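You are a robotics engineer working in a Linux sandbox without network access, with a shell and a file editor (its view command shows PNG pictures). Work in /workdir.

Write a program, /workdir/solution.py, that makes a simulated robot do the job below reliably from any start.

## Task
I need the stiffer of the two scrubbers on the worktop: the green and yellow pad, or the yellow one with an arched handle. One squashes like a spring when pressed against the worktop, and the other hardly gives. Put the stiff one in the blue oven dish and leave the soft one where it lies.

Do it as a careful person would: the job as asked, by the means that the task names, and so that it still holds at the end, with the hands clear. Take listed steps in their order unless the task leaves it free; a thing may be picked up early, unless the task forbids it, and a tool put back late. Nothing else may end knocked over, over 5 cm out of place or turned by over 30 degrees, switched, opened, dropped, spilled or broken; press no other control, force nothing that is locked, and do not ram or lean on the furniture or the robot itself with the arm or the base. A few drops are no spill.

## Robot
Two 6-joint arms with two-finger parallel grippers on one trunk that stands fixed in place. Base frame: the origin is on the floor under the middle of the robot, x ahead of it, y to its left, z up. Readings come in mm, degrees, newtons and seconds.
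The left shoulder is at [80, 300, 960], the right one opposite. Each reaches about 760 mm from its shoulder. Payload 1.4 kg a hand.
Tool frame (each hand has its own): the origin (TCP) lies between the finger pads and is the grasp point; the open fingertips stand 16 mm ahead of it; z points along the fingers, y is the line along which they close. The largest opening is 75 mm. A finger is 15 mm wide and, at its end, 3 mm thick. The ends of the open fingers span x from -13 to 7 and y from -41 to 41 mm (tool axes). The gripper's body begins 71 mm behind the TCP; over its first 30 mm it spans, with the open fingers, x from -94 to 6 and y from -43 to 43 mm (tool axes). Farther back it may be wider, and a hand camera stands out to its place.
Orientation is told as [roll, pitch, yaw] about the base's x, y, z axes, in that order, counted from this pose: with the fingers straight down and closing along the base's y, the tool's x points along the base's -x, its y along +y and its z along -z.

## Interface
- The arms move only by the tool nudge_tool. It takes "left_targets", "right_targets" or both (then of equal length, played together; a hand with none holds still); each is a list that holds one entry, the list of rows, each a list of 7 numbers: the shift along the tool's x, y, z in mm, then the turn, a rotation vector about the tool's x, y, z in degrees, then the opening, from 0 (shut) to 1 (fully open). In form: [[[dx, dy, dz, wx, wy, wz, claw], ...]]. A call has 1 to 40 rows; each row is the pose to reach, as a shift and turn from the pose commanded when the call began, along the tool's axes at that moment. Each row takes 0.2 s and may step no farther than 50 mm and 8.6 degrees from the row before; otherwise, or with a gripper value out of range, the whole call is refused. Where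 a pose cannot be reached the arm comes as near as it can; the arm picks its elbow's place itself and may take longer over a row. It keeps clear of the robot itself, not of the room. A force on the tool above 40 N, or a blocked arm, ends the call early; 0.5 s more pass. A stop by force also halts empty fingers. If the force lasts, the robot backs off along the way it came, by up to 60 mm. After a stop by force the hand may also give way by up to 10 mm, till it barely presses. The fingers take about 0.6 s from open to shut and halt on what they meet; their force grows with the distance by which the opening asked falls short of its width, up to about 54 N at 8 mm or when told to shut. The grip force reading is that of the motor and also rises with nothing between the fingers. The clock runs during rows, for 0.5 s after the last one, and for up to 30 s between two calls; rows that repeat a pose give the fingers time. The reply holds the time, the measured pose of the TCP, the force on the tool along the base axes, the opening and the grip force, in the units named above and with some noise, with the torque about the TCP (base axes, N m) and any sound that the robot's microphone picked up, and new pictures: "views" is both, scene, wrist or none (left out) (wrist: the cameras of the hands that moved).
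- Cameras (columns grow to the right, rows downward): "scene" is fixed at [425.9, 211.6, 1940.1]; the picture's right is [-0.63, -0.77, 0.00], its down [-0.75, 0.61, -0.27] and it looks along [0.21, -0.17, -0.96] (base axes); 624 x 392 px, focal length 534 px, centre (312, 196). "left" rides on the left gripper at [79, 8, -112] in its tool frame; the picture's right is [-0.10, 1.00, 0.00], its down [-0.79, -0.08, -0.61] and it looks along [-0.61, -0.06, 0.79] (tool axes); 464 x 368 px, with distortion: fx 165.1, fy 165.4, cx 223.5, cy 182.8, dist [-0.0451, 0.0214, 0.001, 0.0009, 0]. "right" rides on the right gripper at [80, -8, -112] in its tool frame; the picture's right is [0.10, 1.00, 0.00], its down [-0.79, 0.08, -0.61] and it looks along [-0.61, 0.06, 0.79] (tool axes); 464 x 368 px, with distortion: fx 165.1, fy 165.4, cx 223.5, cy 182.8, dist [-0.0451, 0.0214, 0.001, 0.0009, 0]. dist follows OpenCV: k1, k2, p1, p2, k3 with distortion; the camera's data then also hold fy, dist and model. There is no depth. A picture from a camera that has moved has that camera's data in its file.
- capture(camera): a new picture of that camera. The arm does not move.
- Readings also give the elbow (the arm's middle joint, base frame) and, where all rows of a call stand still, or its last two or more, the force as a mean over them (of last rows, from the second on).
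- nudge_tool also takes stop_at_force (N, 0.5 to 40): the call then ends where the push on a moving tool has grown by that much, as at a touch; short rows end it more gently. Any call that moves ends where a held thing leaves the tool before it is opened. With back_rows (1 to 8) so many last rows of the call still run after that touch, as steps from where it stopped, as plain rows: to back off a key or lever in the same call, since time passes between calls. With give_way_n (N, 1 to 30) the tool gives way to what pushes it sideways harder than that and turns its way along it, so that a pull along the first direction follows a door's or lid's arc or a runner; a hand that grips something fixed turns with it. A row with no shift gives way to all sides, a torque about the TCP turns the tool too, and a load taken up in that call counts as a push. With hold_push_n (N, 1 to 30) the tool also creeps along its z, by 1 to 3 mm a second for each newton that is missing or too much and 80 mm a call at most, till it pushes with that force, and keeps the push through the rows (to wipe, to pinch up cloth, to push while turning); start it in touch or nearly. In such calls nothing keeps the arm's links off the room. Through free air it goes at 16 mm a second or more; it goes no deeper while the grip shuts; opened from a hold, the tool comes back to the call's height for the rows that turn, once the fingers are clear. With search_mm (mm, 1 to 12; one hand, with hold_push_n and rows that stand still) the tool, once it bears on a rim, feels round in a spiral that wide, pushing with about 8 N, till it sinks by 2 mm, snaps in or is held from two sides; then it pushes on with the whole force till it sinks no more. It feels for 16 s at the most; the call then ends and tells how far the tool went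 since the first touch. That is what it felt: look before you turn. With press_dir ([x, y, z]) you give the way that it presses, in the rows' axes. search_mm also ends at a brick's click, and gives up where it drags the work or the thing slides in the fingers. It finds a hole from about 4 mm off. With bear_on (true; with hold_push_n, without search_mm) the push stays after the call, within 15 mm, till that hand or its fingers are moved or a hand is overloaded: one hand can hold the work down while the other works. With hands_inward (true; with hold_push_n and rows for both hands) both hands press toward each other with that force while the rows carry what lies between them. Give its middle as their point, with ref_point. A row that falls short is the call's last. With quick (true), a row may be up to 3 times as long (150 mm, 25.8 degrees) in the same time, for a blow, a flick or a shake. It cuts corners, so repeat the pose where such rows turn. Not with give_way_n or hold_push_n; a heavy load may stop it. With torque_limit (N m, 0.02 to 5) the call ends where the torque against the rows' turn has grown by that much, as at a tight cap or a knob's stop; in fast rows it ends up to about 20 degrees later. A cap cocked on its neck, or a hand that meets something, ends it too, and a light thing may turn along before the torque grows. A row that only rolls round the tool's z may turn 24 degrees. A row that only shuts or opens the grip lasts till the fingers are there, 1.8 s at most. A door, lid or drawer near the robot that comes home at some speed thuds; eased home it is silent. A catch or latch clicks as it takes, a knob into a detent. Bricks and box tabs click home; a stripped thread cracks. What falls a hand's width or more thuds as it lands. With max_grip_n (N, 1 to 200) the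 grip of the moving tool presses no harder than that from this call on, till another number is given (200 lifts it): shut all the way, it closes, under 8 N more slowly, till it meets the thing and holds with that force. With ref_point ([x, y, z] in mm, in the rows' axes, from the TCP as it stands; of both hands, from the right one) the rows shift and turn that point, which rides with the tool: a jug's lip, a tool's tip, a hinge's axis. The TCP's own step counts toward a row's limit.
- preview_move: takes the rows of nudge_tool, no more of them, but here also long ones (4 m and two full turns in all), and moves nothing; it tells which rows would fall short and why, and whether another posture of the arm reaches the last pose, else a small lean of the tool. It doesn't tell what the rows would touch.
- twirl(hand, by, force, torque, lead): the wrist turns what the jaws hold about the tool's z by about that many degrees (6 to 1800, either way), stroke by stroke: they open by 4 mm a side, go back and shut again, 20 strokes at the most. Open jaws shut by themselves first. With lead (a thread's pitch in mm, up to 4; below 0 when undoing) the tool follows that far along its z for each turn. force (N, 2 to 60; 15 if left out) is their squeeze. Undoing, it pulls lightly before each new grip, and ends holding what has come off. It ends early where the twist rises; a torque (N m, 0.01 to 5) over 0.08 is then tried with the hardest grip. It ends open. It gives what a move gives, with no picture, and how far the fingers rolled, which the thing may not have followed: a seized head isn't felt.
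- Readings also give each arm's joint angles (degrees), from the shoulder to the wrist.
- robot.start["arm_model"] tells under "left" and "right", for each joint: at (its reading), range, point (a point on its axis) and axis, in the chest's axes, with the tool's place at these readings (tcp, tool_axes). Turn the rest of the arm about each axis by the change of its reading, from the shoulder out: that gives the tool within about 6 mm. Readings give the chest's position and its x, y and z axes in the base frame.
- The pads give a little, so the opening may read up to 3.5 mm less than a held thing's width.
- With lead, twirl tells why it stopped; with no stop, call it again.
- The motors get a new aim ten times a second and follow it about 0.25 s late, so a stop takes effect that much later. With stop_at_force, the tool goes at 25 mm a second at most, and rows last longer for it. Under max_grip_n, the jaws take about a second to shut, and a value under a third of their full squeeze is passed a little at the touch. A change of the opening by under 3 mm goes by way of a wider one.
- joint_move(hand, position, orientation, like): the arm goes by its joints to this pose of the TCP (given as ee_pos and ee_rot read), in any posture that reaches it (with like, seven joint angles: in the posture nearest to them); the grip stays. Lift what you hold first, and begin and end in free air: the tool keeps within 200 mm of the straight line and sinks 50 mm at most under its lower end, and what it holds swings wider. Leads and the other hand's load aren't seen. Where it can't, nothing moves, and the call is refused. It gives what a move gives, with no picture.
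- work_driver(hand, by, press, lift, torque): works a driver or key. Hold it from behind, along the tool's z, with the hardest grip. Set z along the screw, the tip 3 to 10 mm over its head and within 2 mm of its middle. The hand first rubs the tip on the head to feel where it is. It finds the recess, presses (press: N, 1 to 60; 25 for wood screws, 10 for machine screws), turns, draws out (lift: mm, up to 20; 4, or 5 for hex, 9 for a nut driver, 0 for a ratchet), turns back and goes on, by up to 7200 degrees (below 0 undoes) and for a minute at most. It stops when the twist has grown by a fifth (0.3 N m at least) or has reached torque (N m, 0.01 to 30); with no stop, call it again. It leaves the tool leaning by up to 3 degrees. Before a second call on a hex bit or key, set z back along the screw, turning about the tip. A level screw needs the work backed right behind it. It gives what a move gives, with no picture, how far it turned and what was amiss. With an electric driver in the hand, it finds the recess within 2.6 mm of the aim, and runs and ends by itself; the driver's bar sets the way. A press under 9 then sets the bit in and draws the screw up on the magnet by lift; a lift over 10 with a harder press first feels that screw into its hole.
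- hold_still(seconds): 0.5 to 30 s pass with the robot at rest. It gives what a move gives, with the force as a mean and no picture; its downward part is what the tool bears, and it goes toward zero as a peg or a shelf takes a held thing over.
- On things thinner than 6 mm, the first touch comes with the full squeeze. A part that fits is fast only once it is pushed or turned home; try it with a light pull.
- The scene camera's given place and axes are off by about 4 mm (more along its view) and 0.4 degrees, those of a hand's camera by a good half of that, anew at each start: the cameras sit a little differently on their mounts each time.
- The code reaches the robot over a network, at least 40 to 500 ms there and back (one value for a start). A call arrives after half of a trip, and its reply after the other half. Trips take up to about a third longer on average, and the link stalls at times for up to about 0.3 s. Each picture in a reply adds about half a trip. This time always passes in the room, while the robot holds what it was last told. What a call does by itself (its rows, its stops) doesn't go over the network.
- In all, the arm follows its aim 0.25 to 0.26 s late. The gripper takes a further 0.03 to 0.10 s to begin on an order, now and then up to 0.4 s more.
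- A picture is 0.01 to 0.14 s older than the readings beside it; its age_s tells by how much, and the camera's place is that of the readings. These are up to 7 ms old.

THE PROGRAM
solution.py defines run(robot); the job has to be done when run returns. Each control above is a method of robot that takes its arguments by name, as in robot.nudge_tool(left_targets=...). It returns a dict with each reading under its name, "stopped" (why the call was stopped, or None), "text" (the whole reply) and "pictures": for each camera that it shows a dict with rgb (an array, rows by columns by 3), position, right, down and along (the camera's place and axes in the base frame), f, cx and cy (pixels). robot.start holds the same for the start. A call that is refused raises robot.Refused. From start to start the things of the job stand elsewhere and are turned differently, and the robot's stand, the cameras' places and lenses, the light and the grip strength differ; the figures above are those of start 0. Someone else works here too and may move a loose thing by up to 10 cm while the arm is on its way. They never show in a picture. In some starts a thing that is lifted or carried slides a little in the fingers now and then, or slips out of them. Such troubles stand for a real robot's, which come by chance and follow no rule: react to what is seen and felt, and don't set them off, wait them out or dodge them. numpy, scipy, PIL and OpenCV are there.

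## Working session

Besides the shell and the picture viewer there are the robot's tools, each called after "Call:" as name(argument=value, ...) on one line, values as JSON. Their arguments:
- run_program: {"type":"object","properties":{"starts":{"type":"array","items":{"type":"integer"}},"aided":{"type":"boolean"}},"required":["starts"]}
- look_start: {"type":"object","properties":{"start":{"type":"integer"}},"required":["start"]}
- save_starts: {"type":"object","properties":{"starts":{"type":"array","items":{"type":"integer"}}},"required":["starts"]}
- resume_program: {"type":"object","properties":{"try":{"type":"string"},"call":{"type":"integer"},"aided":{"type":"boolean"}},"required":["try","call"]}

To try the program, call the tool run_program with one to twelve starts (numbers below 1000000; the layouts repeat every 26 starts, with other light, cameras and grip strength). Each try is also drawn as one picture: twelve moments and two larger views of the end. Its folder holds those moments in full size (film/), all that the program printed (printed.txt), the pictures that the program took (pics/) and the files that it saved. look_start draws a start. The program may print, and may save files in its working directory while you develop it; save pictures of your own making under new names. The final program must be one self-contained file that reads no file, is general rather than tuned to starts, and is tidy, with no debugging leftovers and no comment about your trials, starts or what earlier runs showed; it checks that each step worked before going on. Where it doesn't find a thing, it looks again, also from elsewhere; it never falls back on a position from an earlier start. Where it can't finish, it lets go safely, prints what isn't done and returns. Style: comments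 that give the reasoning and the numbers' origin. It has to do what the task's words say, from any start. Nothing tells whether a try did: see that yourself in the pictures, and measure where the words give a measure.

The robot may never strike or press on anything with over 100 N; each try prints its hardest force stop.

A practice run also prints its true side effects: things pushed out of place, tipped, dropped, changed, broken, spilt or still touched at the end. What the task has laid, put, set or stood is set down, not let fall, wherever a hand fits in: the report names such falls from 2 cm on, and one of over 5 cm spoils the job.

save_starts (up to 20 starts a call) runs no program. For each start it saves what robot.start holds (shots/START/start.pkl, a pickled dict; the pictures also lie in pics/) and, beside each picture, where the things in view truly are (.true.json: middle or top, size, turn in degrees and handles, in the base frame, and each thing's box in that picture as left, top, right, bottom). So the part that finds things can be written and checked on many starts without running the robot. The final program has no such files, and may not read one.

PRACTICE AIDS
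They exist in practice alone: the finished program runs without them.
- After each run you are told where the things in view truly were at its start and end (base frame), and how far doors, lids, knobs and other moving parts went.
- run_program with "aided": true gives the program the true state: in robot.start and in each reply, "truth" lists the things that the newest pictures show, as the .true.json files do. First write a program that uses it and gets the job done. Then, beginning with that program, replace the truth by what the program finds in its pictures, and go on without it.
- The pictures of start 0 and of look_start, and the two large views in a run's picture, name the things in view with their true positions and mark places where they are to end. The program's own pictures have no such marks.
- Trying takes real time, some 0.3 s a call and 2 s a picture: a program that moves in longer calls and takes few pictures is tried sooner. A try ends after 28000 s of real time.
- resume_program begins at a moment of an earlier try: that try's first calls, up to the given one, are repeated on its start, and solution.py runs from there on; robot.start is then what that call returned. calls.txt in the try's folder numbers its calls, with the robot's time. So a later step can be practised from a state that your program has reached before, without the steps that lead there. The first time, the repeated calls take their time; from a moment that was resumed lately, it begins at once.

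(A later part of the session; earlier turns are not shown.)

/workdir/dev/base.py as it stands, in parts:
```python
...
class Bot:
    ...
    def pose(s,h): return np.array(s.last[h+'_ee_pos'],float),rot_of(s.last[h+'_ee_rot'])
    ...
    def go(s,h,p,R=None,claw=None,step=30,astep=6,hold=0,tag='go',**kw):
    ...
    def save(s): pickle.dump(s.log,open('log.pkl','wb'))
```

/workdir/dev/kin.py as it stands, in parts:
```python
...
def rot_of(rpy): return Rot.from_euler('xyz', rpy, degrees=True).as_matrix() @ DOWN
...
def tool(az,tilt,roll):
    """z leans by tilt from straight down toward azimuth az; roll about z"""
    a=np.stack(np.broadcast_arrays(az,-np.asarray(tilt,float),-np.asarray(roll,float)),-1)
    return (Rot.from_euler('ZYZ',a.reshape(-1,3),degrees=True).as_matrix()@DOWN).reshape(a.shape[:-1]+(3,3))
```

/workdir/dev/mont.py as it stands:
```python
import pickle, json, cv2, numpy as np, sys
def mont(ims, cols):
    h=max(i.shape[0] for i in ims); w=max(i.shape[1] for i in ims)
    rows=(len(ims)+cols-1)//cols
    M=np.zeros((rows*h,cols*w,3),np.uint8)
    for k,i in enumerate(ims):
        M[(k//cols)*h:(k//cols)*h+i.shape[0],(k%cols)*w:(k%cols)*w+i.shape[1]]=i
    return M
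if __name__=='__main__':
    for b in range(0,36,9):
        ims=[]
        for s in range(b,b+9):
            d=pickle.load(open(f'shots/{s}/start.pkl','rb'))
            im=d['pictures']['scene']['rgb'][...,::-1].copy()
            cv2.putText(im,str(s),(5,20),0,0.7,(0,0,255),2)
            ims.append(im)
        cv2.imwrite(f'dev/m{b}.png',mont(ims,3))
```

View /workdir/runs/003_start2/film.png

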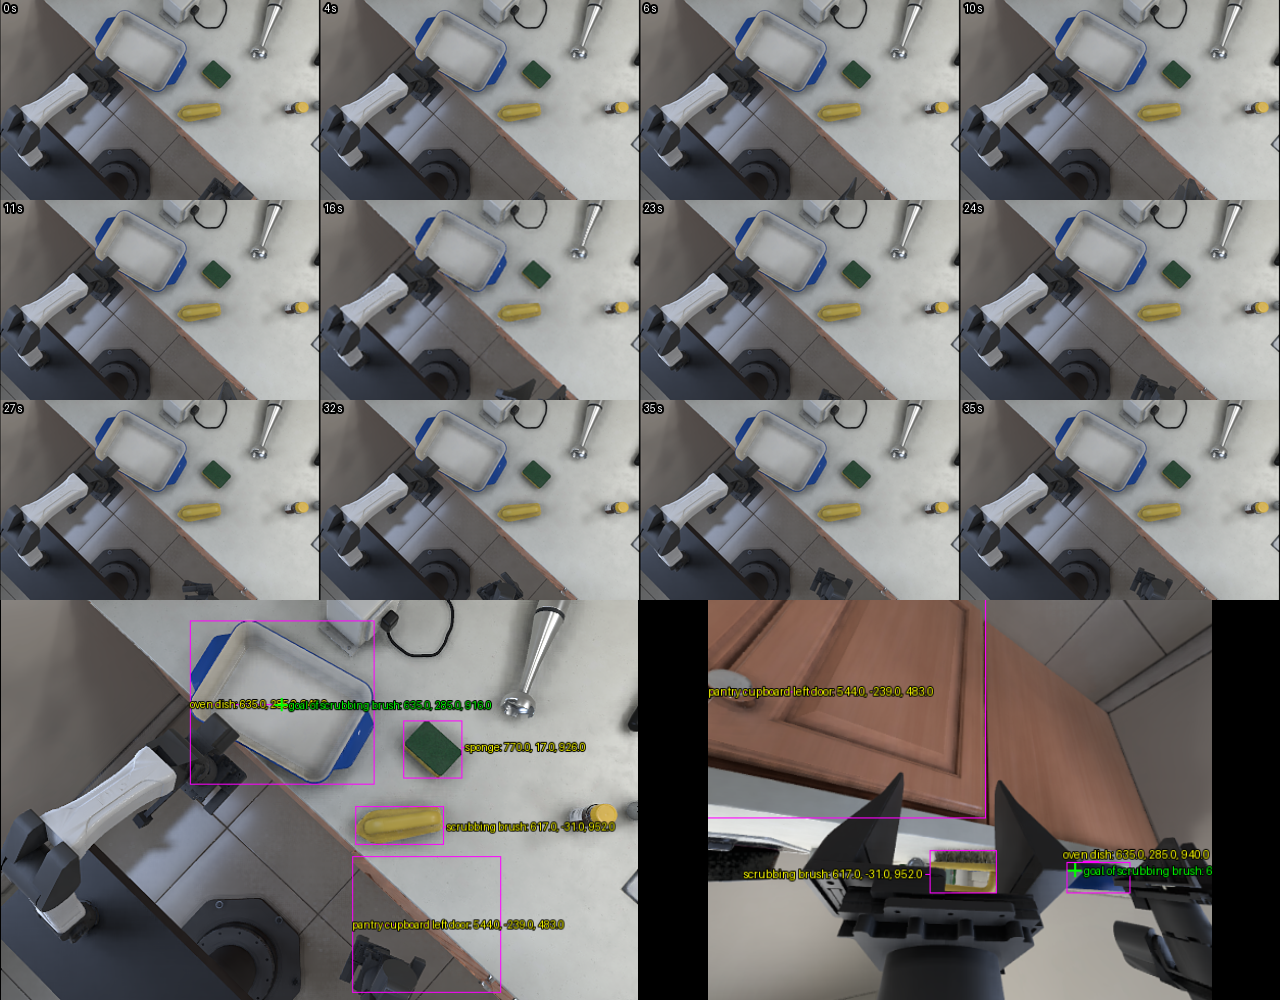

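```bash
cd /workdir; python3 - <<'E'
import sys,pickle,json,numpy as np,cv2
sys.path.insert(0,'/workdir/dev')
from kin import *
np.set_printoptions(precision=0,suppress=True,linewidth=200)
out={}
for s in range(26):
    d=pickle.load(open(f'/workdir/shots/{s}/start.pkl','rb'));p=d['pictures']['scene']
    t={x['name']:x for x in json.load(open(f'/workdir/shots/{s}/pics/000_scene.true.json'))['things']}
    hsv=cv2.cvtColor(p['rgb'],cv2.COLOR_RGB2HSV)
    m=((hsv[...,0]>50)&(hsv[...,0]<90)&(hsv[...,1]>80)&(hsv[...,2]>30)).astype(np.uint8)
    n,l,st,c=cv2.connectedComponentsWithStats(m);k=1+st[1:,4].argmax()
    r=p['along']+p['right']*(c[k,0]+.5-p['cx'])/p['f']+p['down']*(c[k,1]+.5-p['cy'])/p['f']
    P=p['position']+r*(942-p['position'][2])/r[2]
    def rr(c): return [round(np.hypot(c[0]-60,c[1]-y)-20) for y in(300,-300)]
    b=t['scrubbing brush'];D=t['oven dish']
    hb=b['handles'][0]
    rel=[round((b['yaw']-np.degrees(np.arctan2(hb[1]-y,hb[0]-60))+90)%180-90) for y in(300,-300)]
    print(s,'pad',P[:2],t.get('sponge',{}).get('centre'),rr(P),'| brush',b['centre'][:2],b['yaw'],rr(hb),rel,'| dish',D['centre'][:2],D['yaw'],rr(D['centre']))
    out[s]=dict(pad=P[:2],brush=b['centre'][:2]+[b['yaw']],dish=D['centre'][:2]+[D['yaw']])
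pickle.dump(out,open('dev/layouts.pkl','wb'))
E
cat > dev/e1.py <<'E'
def run(robot):
    b=Bot(robot); h='right'
    p,R=b.pose(h)
    b.go(h,p+[0,0,120],tool(0,10,0))
    b.go(h,[450,-250,1150],tool(10,45,0))
    b.go(h,[580,-30,1250],tool(30,90,0),views='both')
    b.go(h,[580,-30,1250],tool(30,90,90),views='both')
    b.go(h,[580,-30,1250],tool(30,90,90),claw=0,views='both')
    b.go(h,[580,-30,1250],tool(30,90,-45),claw=1)
    b.go(h,[580,-30,1250],tool(30,90,-90),views='both')
    b.go(h,[520,-120,1120],tool(25,45,0),views='both')
    b.go(h,[560,-80,1080],tool(25,45,0),views='both')
    b.go(h,[560,-80,1080],tool(25,45,60),views='both')
    b.go(h,[560,-80,1080],tool(25,45,-60),views='both')
    r=b.go(h,[590,-60,1050],tool(25,50,0),views='both')
    r=b.go(h,[540,-110,1010],tool(45,50,0),views='both')
    b.save()
E
cat dev/kin.py dev/base.py dev/e1.py > solution.py
```

```text
0 pad [824.  47.] None [785, 819] | brush [690.0, -169.0] 64.0 [766, 617] [-79, 53] | dish [727.0, 324.0] 91.0 [647, 893]
1 pad [813. -17.] None [797, 784] | brush [688.0, -212.0] 146.0 [800, 621] [5, -41] | dish [668.0, 253.0] 110.0 [590, 802]
2 pad [766.   9.] None [743, 750] | brush [617.0, -31.0] 141.0 [637, 602] [-8, -64] | dish [635.0, 285.0] -77.0 [555, 800]
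3 pad [763.  30.] None [733, 756] | brush [684.0, -153.0] 81.0 [756, 618] [-62, 69] | dish [641.0, 349.0] 80.0 [563, 851]
4 pad [772. -48.] None [772, 735] | brush [632.0, -235.0] -130.0 [763, 562] [-88, 43] | dish [663.0, 205.0] -82.0 [590, 767]
5 pad [ 724. -165.] None [791, 658] | brush [565.0, -376.0] 146.0 [833, 499] [19, -25] | dish [571.0, 117.0] -84.0 [523, 640]
6 pad [748. -67.] [755.0, -70.0, 926.0] [760, 707] | brush [643.0, -116.0] -97.0 [691, 595] [-62, 65] | dish [587.0, 219.0] -95.0 [513, 720]
7 pad [ 717. -177.] None [792, 648] | brush [530.0, -308.0] -94.0 [741, 451] [-42, 86] | dish [619.0, 129.0] 82.0 [565, 685]
8 pad [ 767. -110.] [770.0, -108.0, 926.0] [797, 713] | brush [591.0, -131.0] -133.0 [665, 546] [85, 29] | dish [685.0, 197.0] -99.0 [613, 779]
9 pad [ 716. -129.] [721.0, -120.0, 926.0] [764, 657] | brush [706.0, -375.0] -169.0 [921, 640] [57, 17] | dish [658.0, 146.0] 73.0 [598, 726]
10 pad [772. 136.] [770.0, 131.0, 926.0] [711, 815] | brush [591.0, -39.0] 10.0 [602, 562] [43, -17] | dish [660.0, 391.0] 90.0 [587, 895]
11 pad [ 764. -152.] [770.0, -154.0, 926.0] [816, 699] | brush [602.0, -241.0] -174.0 [752, 535] [50, 0] | dish [655.0, 163.0] -80.0 [591, 734]
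12 pad [775. -12.] None [760, 751] | brush [698.0, -159.0] -171.0 [774, 643] [44, -3] | dish [677.0, 255.0] -87.0 [599, 810]
13 pad [718.  28.] [720.0, 33.0, 926.0] [692, 716] | brush [578.0, -243.0] 62.0 [734, 496] [-71, 57] | dish [610.0, 293.0] 90.0 [530, 789]
14 pad [730. -64.] [724.0, -70.0, 926.0] [742, 690] | brush [576.0, -280.0] 89.0 [764, 496] [-42, 88] | dish [642.0, 267.0] -92.0 [563, 793]
15 pad [770.  -0.] None [751, 750] | brush [633.0, -233.0] -12.0 [755, 548] [31, -19] | dish [652.0, 268.0] 84.0 [573, 800]
16 pad [ 720. -178.] [720.0, -183.0, 926.0] [795, 651] | brush [579.0, -267.0] -143.0 [749, 507] [84, 33] | dish [624.0, 102.0] 110.0 [578, 673]
17 pad [816. -28.] None [804, 784] | brush [640.0, -170.0] 77.0 [731, 571] [-63, 65] | dish [707.0, 262.0] -84.0 [628, 837]
18 pad [774. 116.] [770.0, 123.0, 926.0] [717, 806] | brush [733.0, -136.0] -119.0 [781, 679] [-87, 47] | dish [643.0, 414.0] 98.0 [574, 902]
19 pad [719. -76.] None [739, 676] | brush [593.0, -336.0] 118.0 [819, 519] [-12, -57] | dish [569.0, 195.0] 89.0 [500, 690]
20 pad [ 771. -112.] [770.0, -108.0, 926.0] [802, 716] | brush [681.0, -319.0] 39.0 [856, 595] [85, 41] | dish [683.0, 207.0] 71.0 [610, 783]
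21 pad [ 575. -127.] None [649, 523] | brush [613.0, -299.0] 180.0 [802, 543] [47, 0] | dish [487.0, 168.0] 7.0 [427, 614]
22 pad [ 773. -154.] [770.0, -164.0, 926.0] [825, 707] | brush [710.0, -337.0] -125.0 [889, 636] [-81, 58] | dish [620.0, 84.0] 86.0 [580, 659]
23 pad [ 762. -136.] [770.0, -136.0, 926.0] [806, 701] | brush [606.0, -228.0] 116.0 [749, 535] [-20, -71] | dish [663.0, 159.0] 68.0 [599, 738]
24 pad [778.  -4.] None [760, 757] | brush [602.0, -246.0] 98.0 [758, 526] [-36, -87] | dish [647.0, 288.0] 98.0 [567, 811]
25 pad [ 724. -103.] [720.0, -107.0, 926.0] [757, 672] | brush [716.0, -283.0] 106.0 [865, 638] [-32, -75] | dish [625.0, 155.0] -74.0 [563, 705]
```

Call:
run_program(starts=[2], aided=true)

```text
start 2: the program ran to its end; ended at 37 s after 13 calls; force stops 0; side effects: none; picture: runs/004_start2/film.png
truly, at the start (base frame, mm): scrubbing brush middle [617.0, -31.0, 952.0], turned 141.0 degrees; baking dish top [635.0, 285.0, 916.0], turned -77.0 degrees; oven dish middle [635.0, 285.0, 940.0], turned -77.0 degrees; pantry cupboard left door middle [544.0, -239.0, 483.0], turned to 0.0 degrees (shut 0.0, open 100.0)
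truly, at the end (base frame, mm): scrubbing brush middle [617.0, -31.0, 952.0], turned 141.0 degrees; baking dish top [635.0, 285.0, 916.0], turned -77.0 degrees; oven dish middle [635.0, 285.0, 940.0], turned -77.0 degrees; sponge middle [770.0, 17.0, 926.0]; lid middle [865.0, -280.0, 1004.0], turned 110.0 degrees; spice jar middle [865.0, -280.0, 960.0], turned 110.0 degrees; blender rotor middle [943.0, -46.0, 942.0], turned to 0.0 degrees (shut 0.0, open 360.0)
truly, parts that move: pantry cupboard left door turns from 0 (shut) to 100 (open) degrees: 0 at the start, 0 to 0 on the way, 0 at the end; blender rotor turns from 0 (shut) to 360 (open) degrees: 0 at the start, 0 to 0 on the way, 0 at the end
go t 1.6 pos [ 394.9 -298.7 1000.1] d [ 1.1  0.1 -4.6] dr [0.1 0.6 0.1] F [-4.4, -1.2, -4.5] M [0.03, -0.11, 0.03] w 75.0 0.1 None
go t 3.7 pos [ 449.8 -251.4 1143.7] d [-0.2 -1.4 -6.3] dr [ 0.1  1.3 -0.4] F [-3.5, -1.5, -6.9] M [0.05, -0.05, 0.02] w 75.0 0.1 None
go t 6.3 pos [ 577.   -34.  1249.2] d [-3.  -4.  -0.8] dr [-0.1  0.9 -0.4] F [-0.7, -2.3, -0.7] M [-0.02, 0.2, 0.02] w 75.0 0.0 None
go t 10.1 pos [ 583.3  -27.5 1242.6] d [ 3.3  2.5 -7.4] dr [-0.8  0.7 -0. ] F [5.4, 3.3, 3.3] M [-0.1, 0.04, -0.03] w 75.0 0.0 None
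go t 11.4 pos [ 582.8  -27.8 1242.2] d [ 2.8  2.2 -7.8] dr [-0.6  0.8 -0. ] F [3.9, 0.9, 2.4] M [-0.04, -0.01, -0.03] w 0.0 35.5 None
go t 16.8 pos [ 582.7  -30.3 1242.8] d [ 2.7 -0.3 -7.2] dr [ 0.  1. -0.] F [7.7, 4.4, 5.2] M [0.02, 0.09, -0.01] w 75.2 0.1 None
go t 19.1 pos [ 583.5  -29.5 1245. ] d [ 3.5  0.5 -5. ] dr [-0.2  0.7 -0.2] F [6.4, 4.3, 4.4] M [-0.01, 0.17, -0.02] w 75.2 0.0 None
go t 23.2 pos [ 519.3 -119.5 1123.6] d [-0.7  0.5  3.6] dr [-0.3 -0.9  0.5] F [2.8, 3.1, 2.2] M [-0.12, -0.07, -0.05] w 75.2 0.0 None
go t 24.6 pos [ 555.3  -83.2 1081.4] d [-4.7 -3.2  1.4] dr [-0.2  0.7  0.3] F [-8.2, -4.4, -5.8] M [-0.04, 0.1, 0.06] w 75.2 0.1 None
go t 27.5 pos [ 561.3  -78.2 1073.4] d [ 1.3  1.8 -6.6] dr [-0.6  0.7  0.3] F [6.9, 2.7, 4.3] M [-0.05, 0.04, 0.02] w 75.2 0.1 None
go t 32.4 pos [ 560.7  -80.5 1073.3] d [ 0.7 -0.5 -6.7] dr [-0.2  1.  -0.1] F [0.1, -1.5, 0.3] M [0.08, 0.04, 0.0] w 75.2 0.1 None
go t 35.3 pos [ 588.   -59.2 1053.1] d [-2.   0.8  3.1] dr [-0.3 -0.   0.4] F [-7.3, -3.4, -3.7] M [-0.04, -0.06, 0.05] w 75.2 0.0 None
go t 36.9 pos [ 539.8 -109.4 1002.7] d [-0.2  0.6 -7.3] dr [-0.3  1.1 -0.3] F [3.1, 2.0, -0.8] M [-0.03, 0.03, -0.1] w 75.2 0.2 None
```

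```bash
cd /workdir; cat > dev/lib.py <<'E'
import sys,pickle,json,numpy as np,cv2,glob
sys.path.insert(0,'/workdir/dev')
from kin import *
from mont import mont
np.set_printoptions(precision=1,suppress=True,linewidth=200)
def proj(p,P):
    d=np.asarray(P,float)-p['position']; z=d@p['along']; x=d@p['right']/z; y=d@p['down']/z
    if 'dist' in p:
        k1,k2,p1,p2,k3=p['dist']; r2=x*x+y*y; g=1+k1*r2+k2*r2*r2+k3*r2**3
        x,y=x*g+2*p1*x*y+p2*(r2+2*x*x),y*g+p1*(r2+2*y*y)+2*p2*x*y
    return np.stack([p['f']*x+p['cx'],p.get('fy',p['f'])*y+p['cy']],-1)
def box(c,size,yaw):
    a=np.radians(yaw);R=np.array([[np.cos(a),-np.sin(a),0],[np.sin(a),np.cos(a),0],[0,0,1]])
    V=np.array([[i,j,k] for i in(-.5,.5) for j in(-.5,.5) for k in(-.5,.5)])*size@R.T+c
    return [(V[i],V[j]) for i in range(8) for j in range(i) if bin(i^j).count('1')==1]
def draw(im,p,segs,s=1,col=(0,0,255)):
    for a,b in segs:
        P=np.linspace(a,b,10)
        if ((P-p['position'])@p['along']).min()<5: continue
        cv2.polylines(im,[np.round(proj(p,P)*s).astype(np.int32)],False,col,1)
E
python3 - <<'E'
import sys; sys.path.insert(0,'/workdir/dev')
from lib import *
L=pickle.load(open('/workdir/runs/004_start2/log.pkl','rb'))
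ims=[];w=[]
for tag,c,r in L[1:]:
    if not r.get('pictures'): continue
    p=r['pictures']['scene']; P=np.array(r['right_ee_pos']);R=rot_of(r['right_ee_rot'])
    s=3
    im=cv2.resize(p['rgb'][...,::-1],None,fx=s,fy=s,interpolation=cv2.INTER_CUBIC)
    segs=[(P+R@[x,-100,z],P+R@[x,100,z]) for x,z in[(0,0)]]+[(P+R@[100,0,0],P+R@[-100,0,0]),(P,P+R@[0,0,-250])]
    draw(im,p,segs,s)
    cv2.circle(im,tuple(np.round(proj(p,r['pictures']['right']['position'])*s).astype(int)),5,(0,255,0))
    c=proj(p,P+R@[-20,0,-100])*s
    ims.append(cv2.getRectSubPix(im,(620,620),tuple(map(float,c))))
    p=r['pictures']['right']; im=p['rgb'][...,::-1].copy()
    draw(im,p,box([617,-31,952],[163,63,84],141)); draw(im,p,box([770,17,926],[60,90,32],0))
    cv2.circle(im,tuple(np.round(proj(p,P)).astype(int)),3,(0,255,0))
    w.append(im)
cv2.imwrite('/workdir/dev/a.png',mont(ims[:4]+ims[5:7],3)); cv2.imwrite('/workdir/dev/b.png',mont(w[2:],4))
E
```

```text
/workdir/dev/lib.py:20: RuntimeWarning: invalid value encountered in cast
  cv2.polylines(im,[np.round(proj(p,P)*s).astype(np.int32)],False,col,1)
```

View /workdir/dev/a.png

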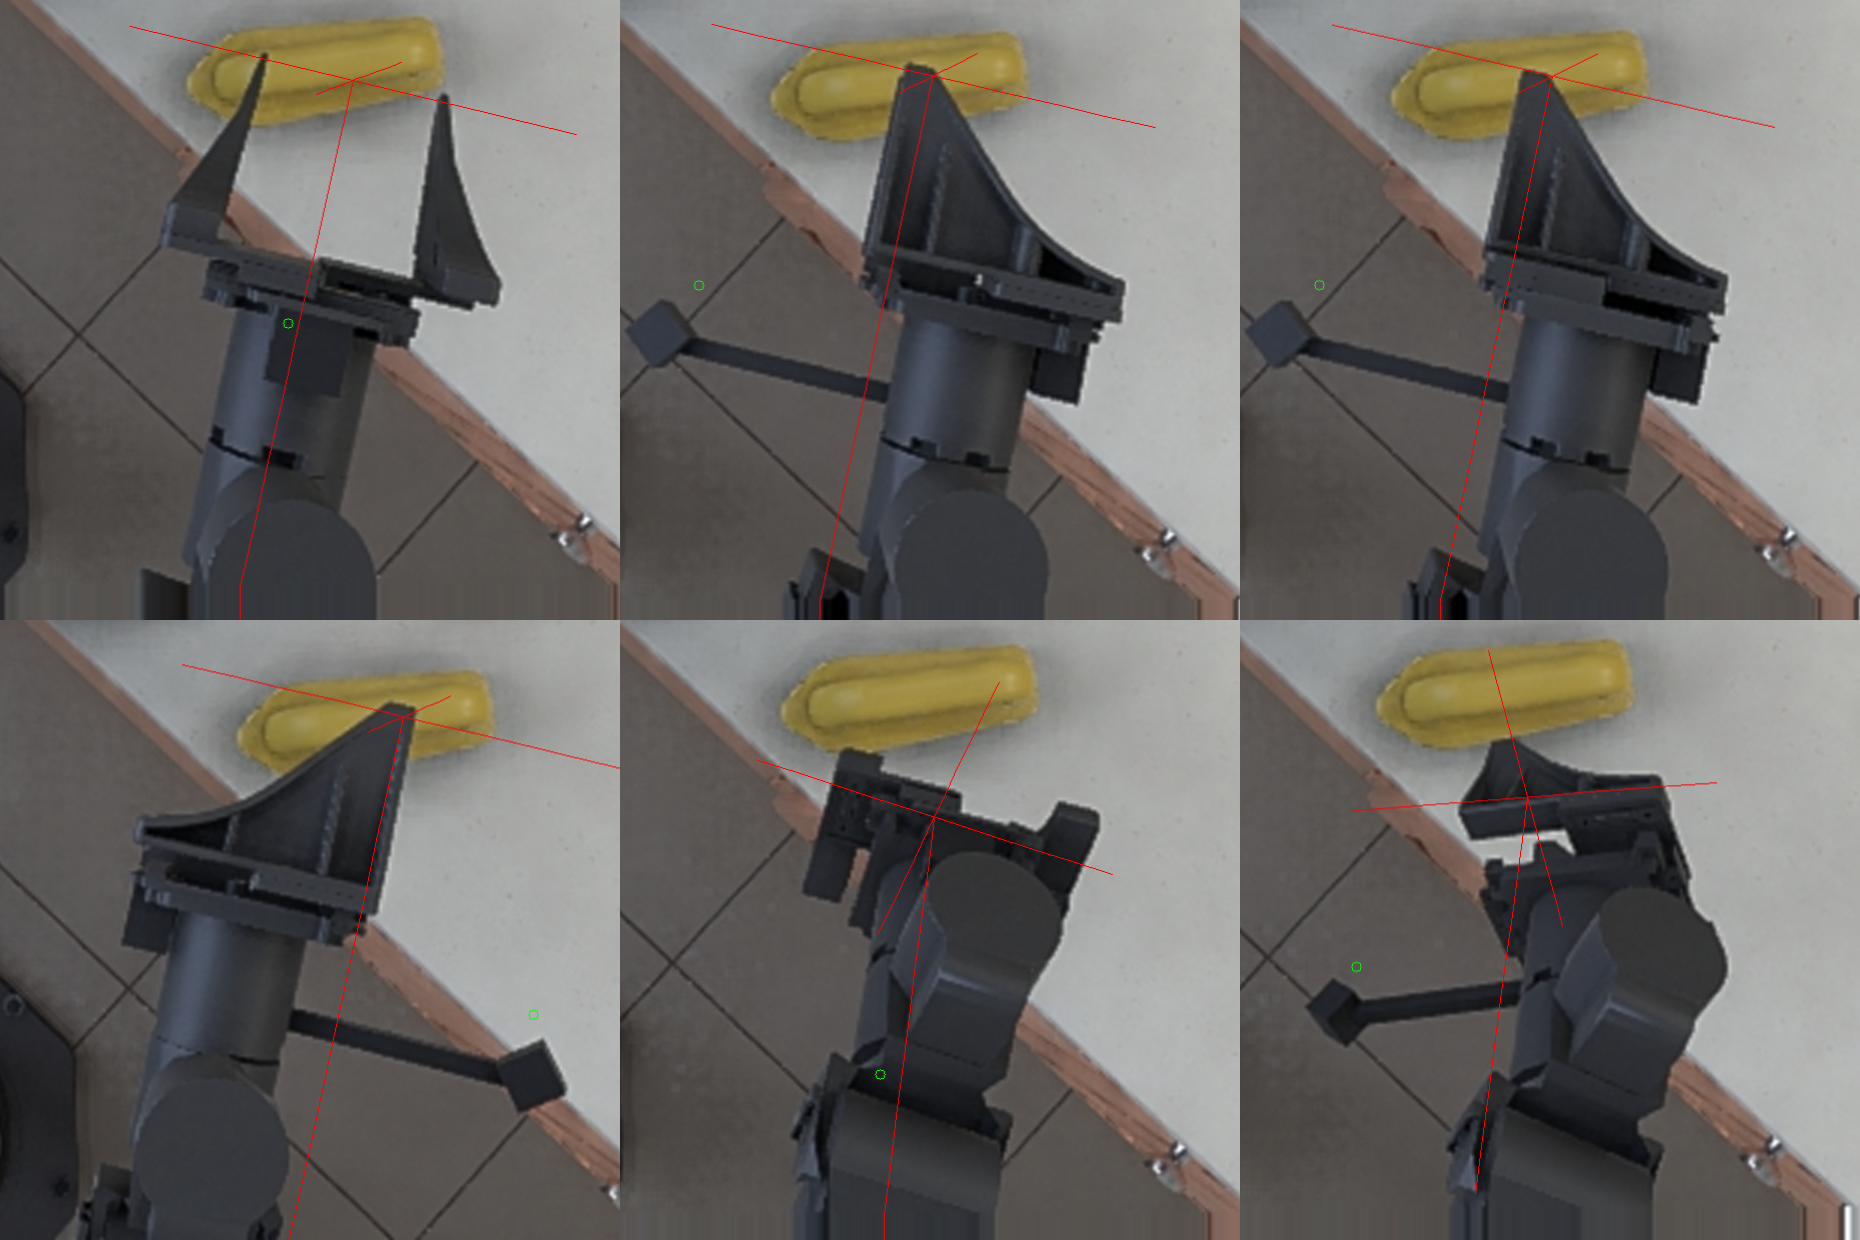

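View /workdir/dev/b.png

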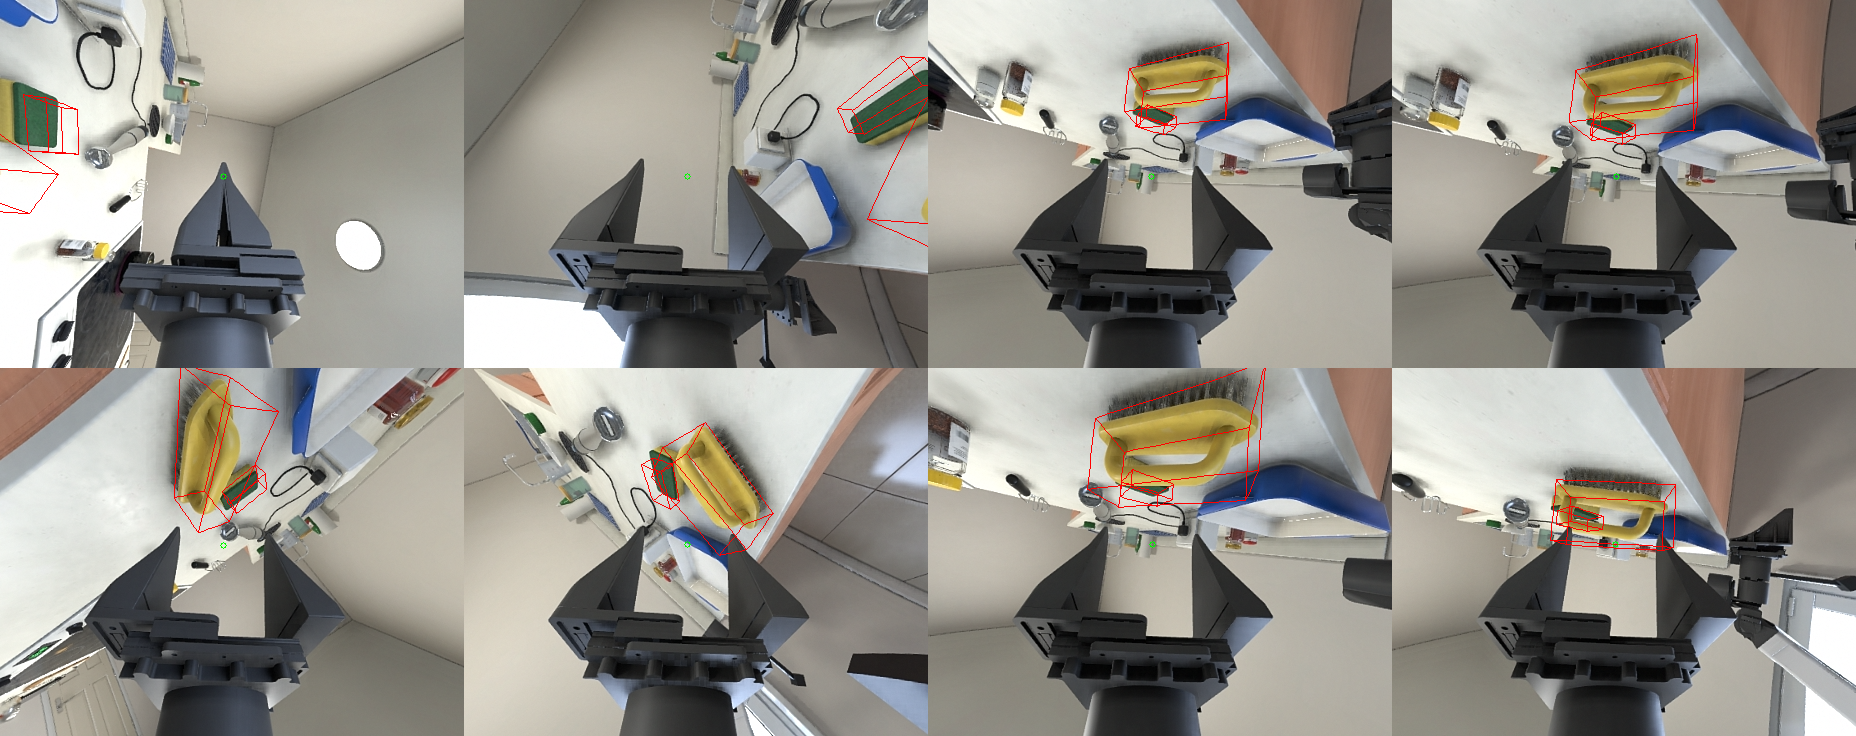

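```bash
cd /workdir; cat > dev/e2.py <<'E'
def run(robot):
    b=Bot(robot); h='right'
    p,R=b.pose(h)
    b.go(h,[420,-250,1080],tool(10,35,0),claw=0)
    def press(xy,z0,R,n,tag):
        b.go(h,[*xy,1060],R)
        b.go(h,[*xy,z0+10],R,step=15)
        for k in range(n):
            r=b.go(h,[*xy,z0-4*k],R,hold=3,tag=tag,views='wrist' if k%3==0 else 'none')
            if r['right_ft_force'][2]>28 or r['stopped']: break
        for j in range(k-2,-1,-2):
            b.go(h,[*xy,z0-4*j],R,hold=3,tag=tag+'up')
        b.go(h,[*xy,1060],R,views='both')
    press([571,-125],965,tool(18,30,0),20,'pad')
    press([500,-190],935,tool(18,25,0),14,'top')
    press([622,-299],1020,tool(0,45,0),16,'brush')
    b.save()
E
cat dev/kin.py dev/base.py dev/e2.py > solution.py
```

```text
(no output)
```

Call:
run_program(starts=[21], aided=true)

```text
start 21: the program ran to its end; ended at 138 s after 82 calls; force stops 0; side effects: none; picture: runs/005_start21/film.png
truly, at the start (base frame, mm): scrubbing brush middle [613.0, -299.0, 952.0], turned 180.0 degrees; baking dish top [487.0, 168.0, 916.0], turned 7.0 degrees; oven dish middle [487.0, 168.0, 940.0], turned 7.0 degrees; blender plug middle [680.0, 347.0, 978.0], turned 0.0 degrees; lid middle [650.0, 580.0, 1002.0], turned 90.0 degrees; front right burner knob middle [667.0, -415.0, 926.0], turned to 230.0 degrees (shut 0.0, open 245.0); back right burner knob middle [667.0, -515.0, 926.0], turned to 0.0 degrees (shut 0.0, open 245.0)
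truly, at the end (base frame, mm): scrubbing brush middle [635.0, -241.0, 952.0], turned -176.0 degrees; baking dish top [487.0, 168.0, 916.0], turned 7.0 degrees; lid middle [665.0, -180.0, 1004.0], turned 110.0 degrees; front right burner knob middle [667.0, -415.0, 926.0], turned to 230.0 degrees (shut 0.0, open 245.0); spice jar middle [665.0, -180.0, 960.0], turned 110.0 degrees; salt shaker middle [750.0, -250.0, 954.0], turned 90.0 degrees; sponge middle [572.0, -122.0, 926.0]; oven dish middle [487.0, 168.0, 940.0], turned 7.0 degrees; back right burner knob middle [667.0, -515.0, 926.0], turned to 0.0 degrees (shut 0.0, open 245.0); blender plug middle [680.0, 347.0, 978.0], turned 0.0 degrees; blender rotor middle [743.0, 54.0, 942.0], turned to 0.0 degrees (shut 0.0, open 360.0); potato masher middle [988.0, -116.0, 939.0], turned 102.0 degrees; lid middle [650.0, 580.0, 1002.0], turned 90.0 degrees
truly, parts that move: front right burner knob turns from 0 (shut) to 245 (open) degrees: 230 at the start, 230 to 230 on the way, 230 at the end; back right burner knob turns from 0 (shut) to 245 (open) degrees: 0 at the start, 0 to 0 on the way, 0 at the end; blender rotor turns from 0 (shut) to 360 (open) degrees: 0 at the start, 0 to 0 on the way, 0 at the end
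  -324.6  994.7] d [-35.  -25.6  -1.3] dr [ 0.3 -0.5 -1. ] F [3.6, 0.0, 0.2] M [0.02, 0.05, 0.06] w 0.0 43.4 None
brush t 111.7 pos [ 587.1 -324.4  992.1] d [-34.9 -25.4   0.1] dr [ 0.3 -0.6 -1.1] F [4.7, -0.5, 2.3] M [0.01, 0.08, 0.04] w 0.0 43.9 None
brush t 113.3 pos [ 586.9 -324.9  988. ] d [-35.1 -25.9   0. ] dr [ 0.3 -0.6 -1.1] F [4.9, -0.5, 1.7] M [0.0, 0.04, 0.03] w 0.0 43.1 None
brush t 114.9 pos [ 587.3 -325.2  985.9] d [-34.7 -26.2   1.9] dr [ 0.3 -0.8 -1.1] F [3.2, 0.0, 0.7] M [-0.01, 0.09, 0.04] w 0.0 43.2 None
brush t 116.7 pos [ 586.9 -325.1  980.6] d [-35.1 -26.1   0.6] dr [ 0.3 -0.7 -1.1] F [2.6, 1.1, 1.7] M [0.0, 0.06, 0.08] w 0.0 43.6 None
brush t 118.3 pos [ 586.1 -324.8  976.5] d [-35.9 -25.8   0.5] dr [ 0.3 -0.6 -1.1] F [3.8, -0.4, 1.3] M [0.01, 0.09, 0.0] w 0.0 42.9 None
brush t 119.9 pos [ 586.4 -324.5  973.1] d [-35.6 -25.5   1.1] dr [ 0.3 -0.7 -1.2] F [-0.7, -0.3, -1.2] M [0.03, -0.01, 0.07] w 0.0 43.6 None
brush t 121.7 pos [ 587.3 -324.6  974. ] d [-34.7 -25.6   6. ] dr [ 0.3 -1.1 -1.2] F [3.1, 0.7, 1.3] M [0.01, 0.05, 0.07] w 0.0 43.6 None
brush t 123.3 pos [ 587.2 -324.7  970.7] d [-34.8 -25.7   6.7] dr [ 0.3 -1.  -1.3] F [1.4, 0.0, 1.4] M [0.03, 0.05, 0.01] w 0.0 43.1 None
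brush t 124.9 pos [ 586.5 -324.7  966. ] d [-35.5 -25.7   6. ] dr [ 0.3 -0.9 -1.3] F [1.6, 0.9, 1.2] M [0.01, 0.07, 0.05] w 0.0 43.8 None
brushup t 126.6 pos [ 584.8 -324.6  966.6] d [-37.2 -25.6  -1.4] dr [ 0.3 -0.4 -1.2] F [-3.3, 0.5, -1.5] M [0.01, -0.04, 0.03] w 0.0 43.4 None
brushup t 128.2 pos [ 586.2 -324.1  974.3] d [-35.8 -25.1  -1.7] dr [ 0.3 -0.7 -1.2] F [-2.0, -0.2, -2.3] M [0.02, -0.05, 0.08] w 0.0 43.3 None
brushup t 129.8 pos [ 585.7 -324.6  980.9] d [-36.3 -25.6  -3.1] dr [ 0.3 -0.4 -1.2] F [-0.8, 0.2, -1.7] M [-0.01, -0.07, 0.02] w 0.0 43.6 None
brushup t 131.4 pos [ 586.3 -324.8  988.9] d [-35.7 -25.8  -3.1] dr [ 0.3 -0.5 -1.2] F [-1.5, -0.3, -2.1] M [0.0, -0.06, 0.06] w 0.0 43.4 None
brushup t 133.0 pos [ 586.1 -324.9  996. ] d [-35.9 -25.9  -4. ] dr [ 0.3 -0.4 -1.2] F [-1.4, 0.1, -2.4] M [0.03, -0.07, 0.11] w 0.0 43.7 None
brushup t 134.7 pos [ 585.6 -325.1 1004. ] d [-36.4 -26.1  -4. ] dr [ 0.3 -0.3 -1.3] F [-0.2, -0.2, -1.6] M [0.02, -0.08, 0.04] w 0.0 43.3 None
brushup t 136.2 pos [ 585.4 -325.  1013. ] d [-36.6 -26.   -3. ] dr [ 0.3 -0.4 -1.2] F [-1.5, 1.0, -1.9] M [0.0, -0.07, 0.01] w 0.0 43.4 None
go t 137.5 pos [ 583.1 -325.  1070.5] d [-38.9 -26.   10.5] dr [ 0.3 -1.9 -1.3] F [-7.3, 0.1, -3.9] M [0.0, -0.1, 0.06] w 0.0 43.6 None
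```

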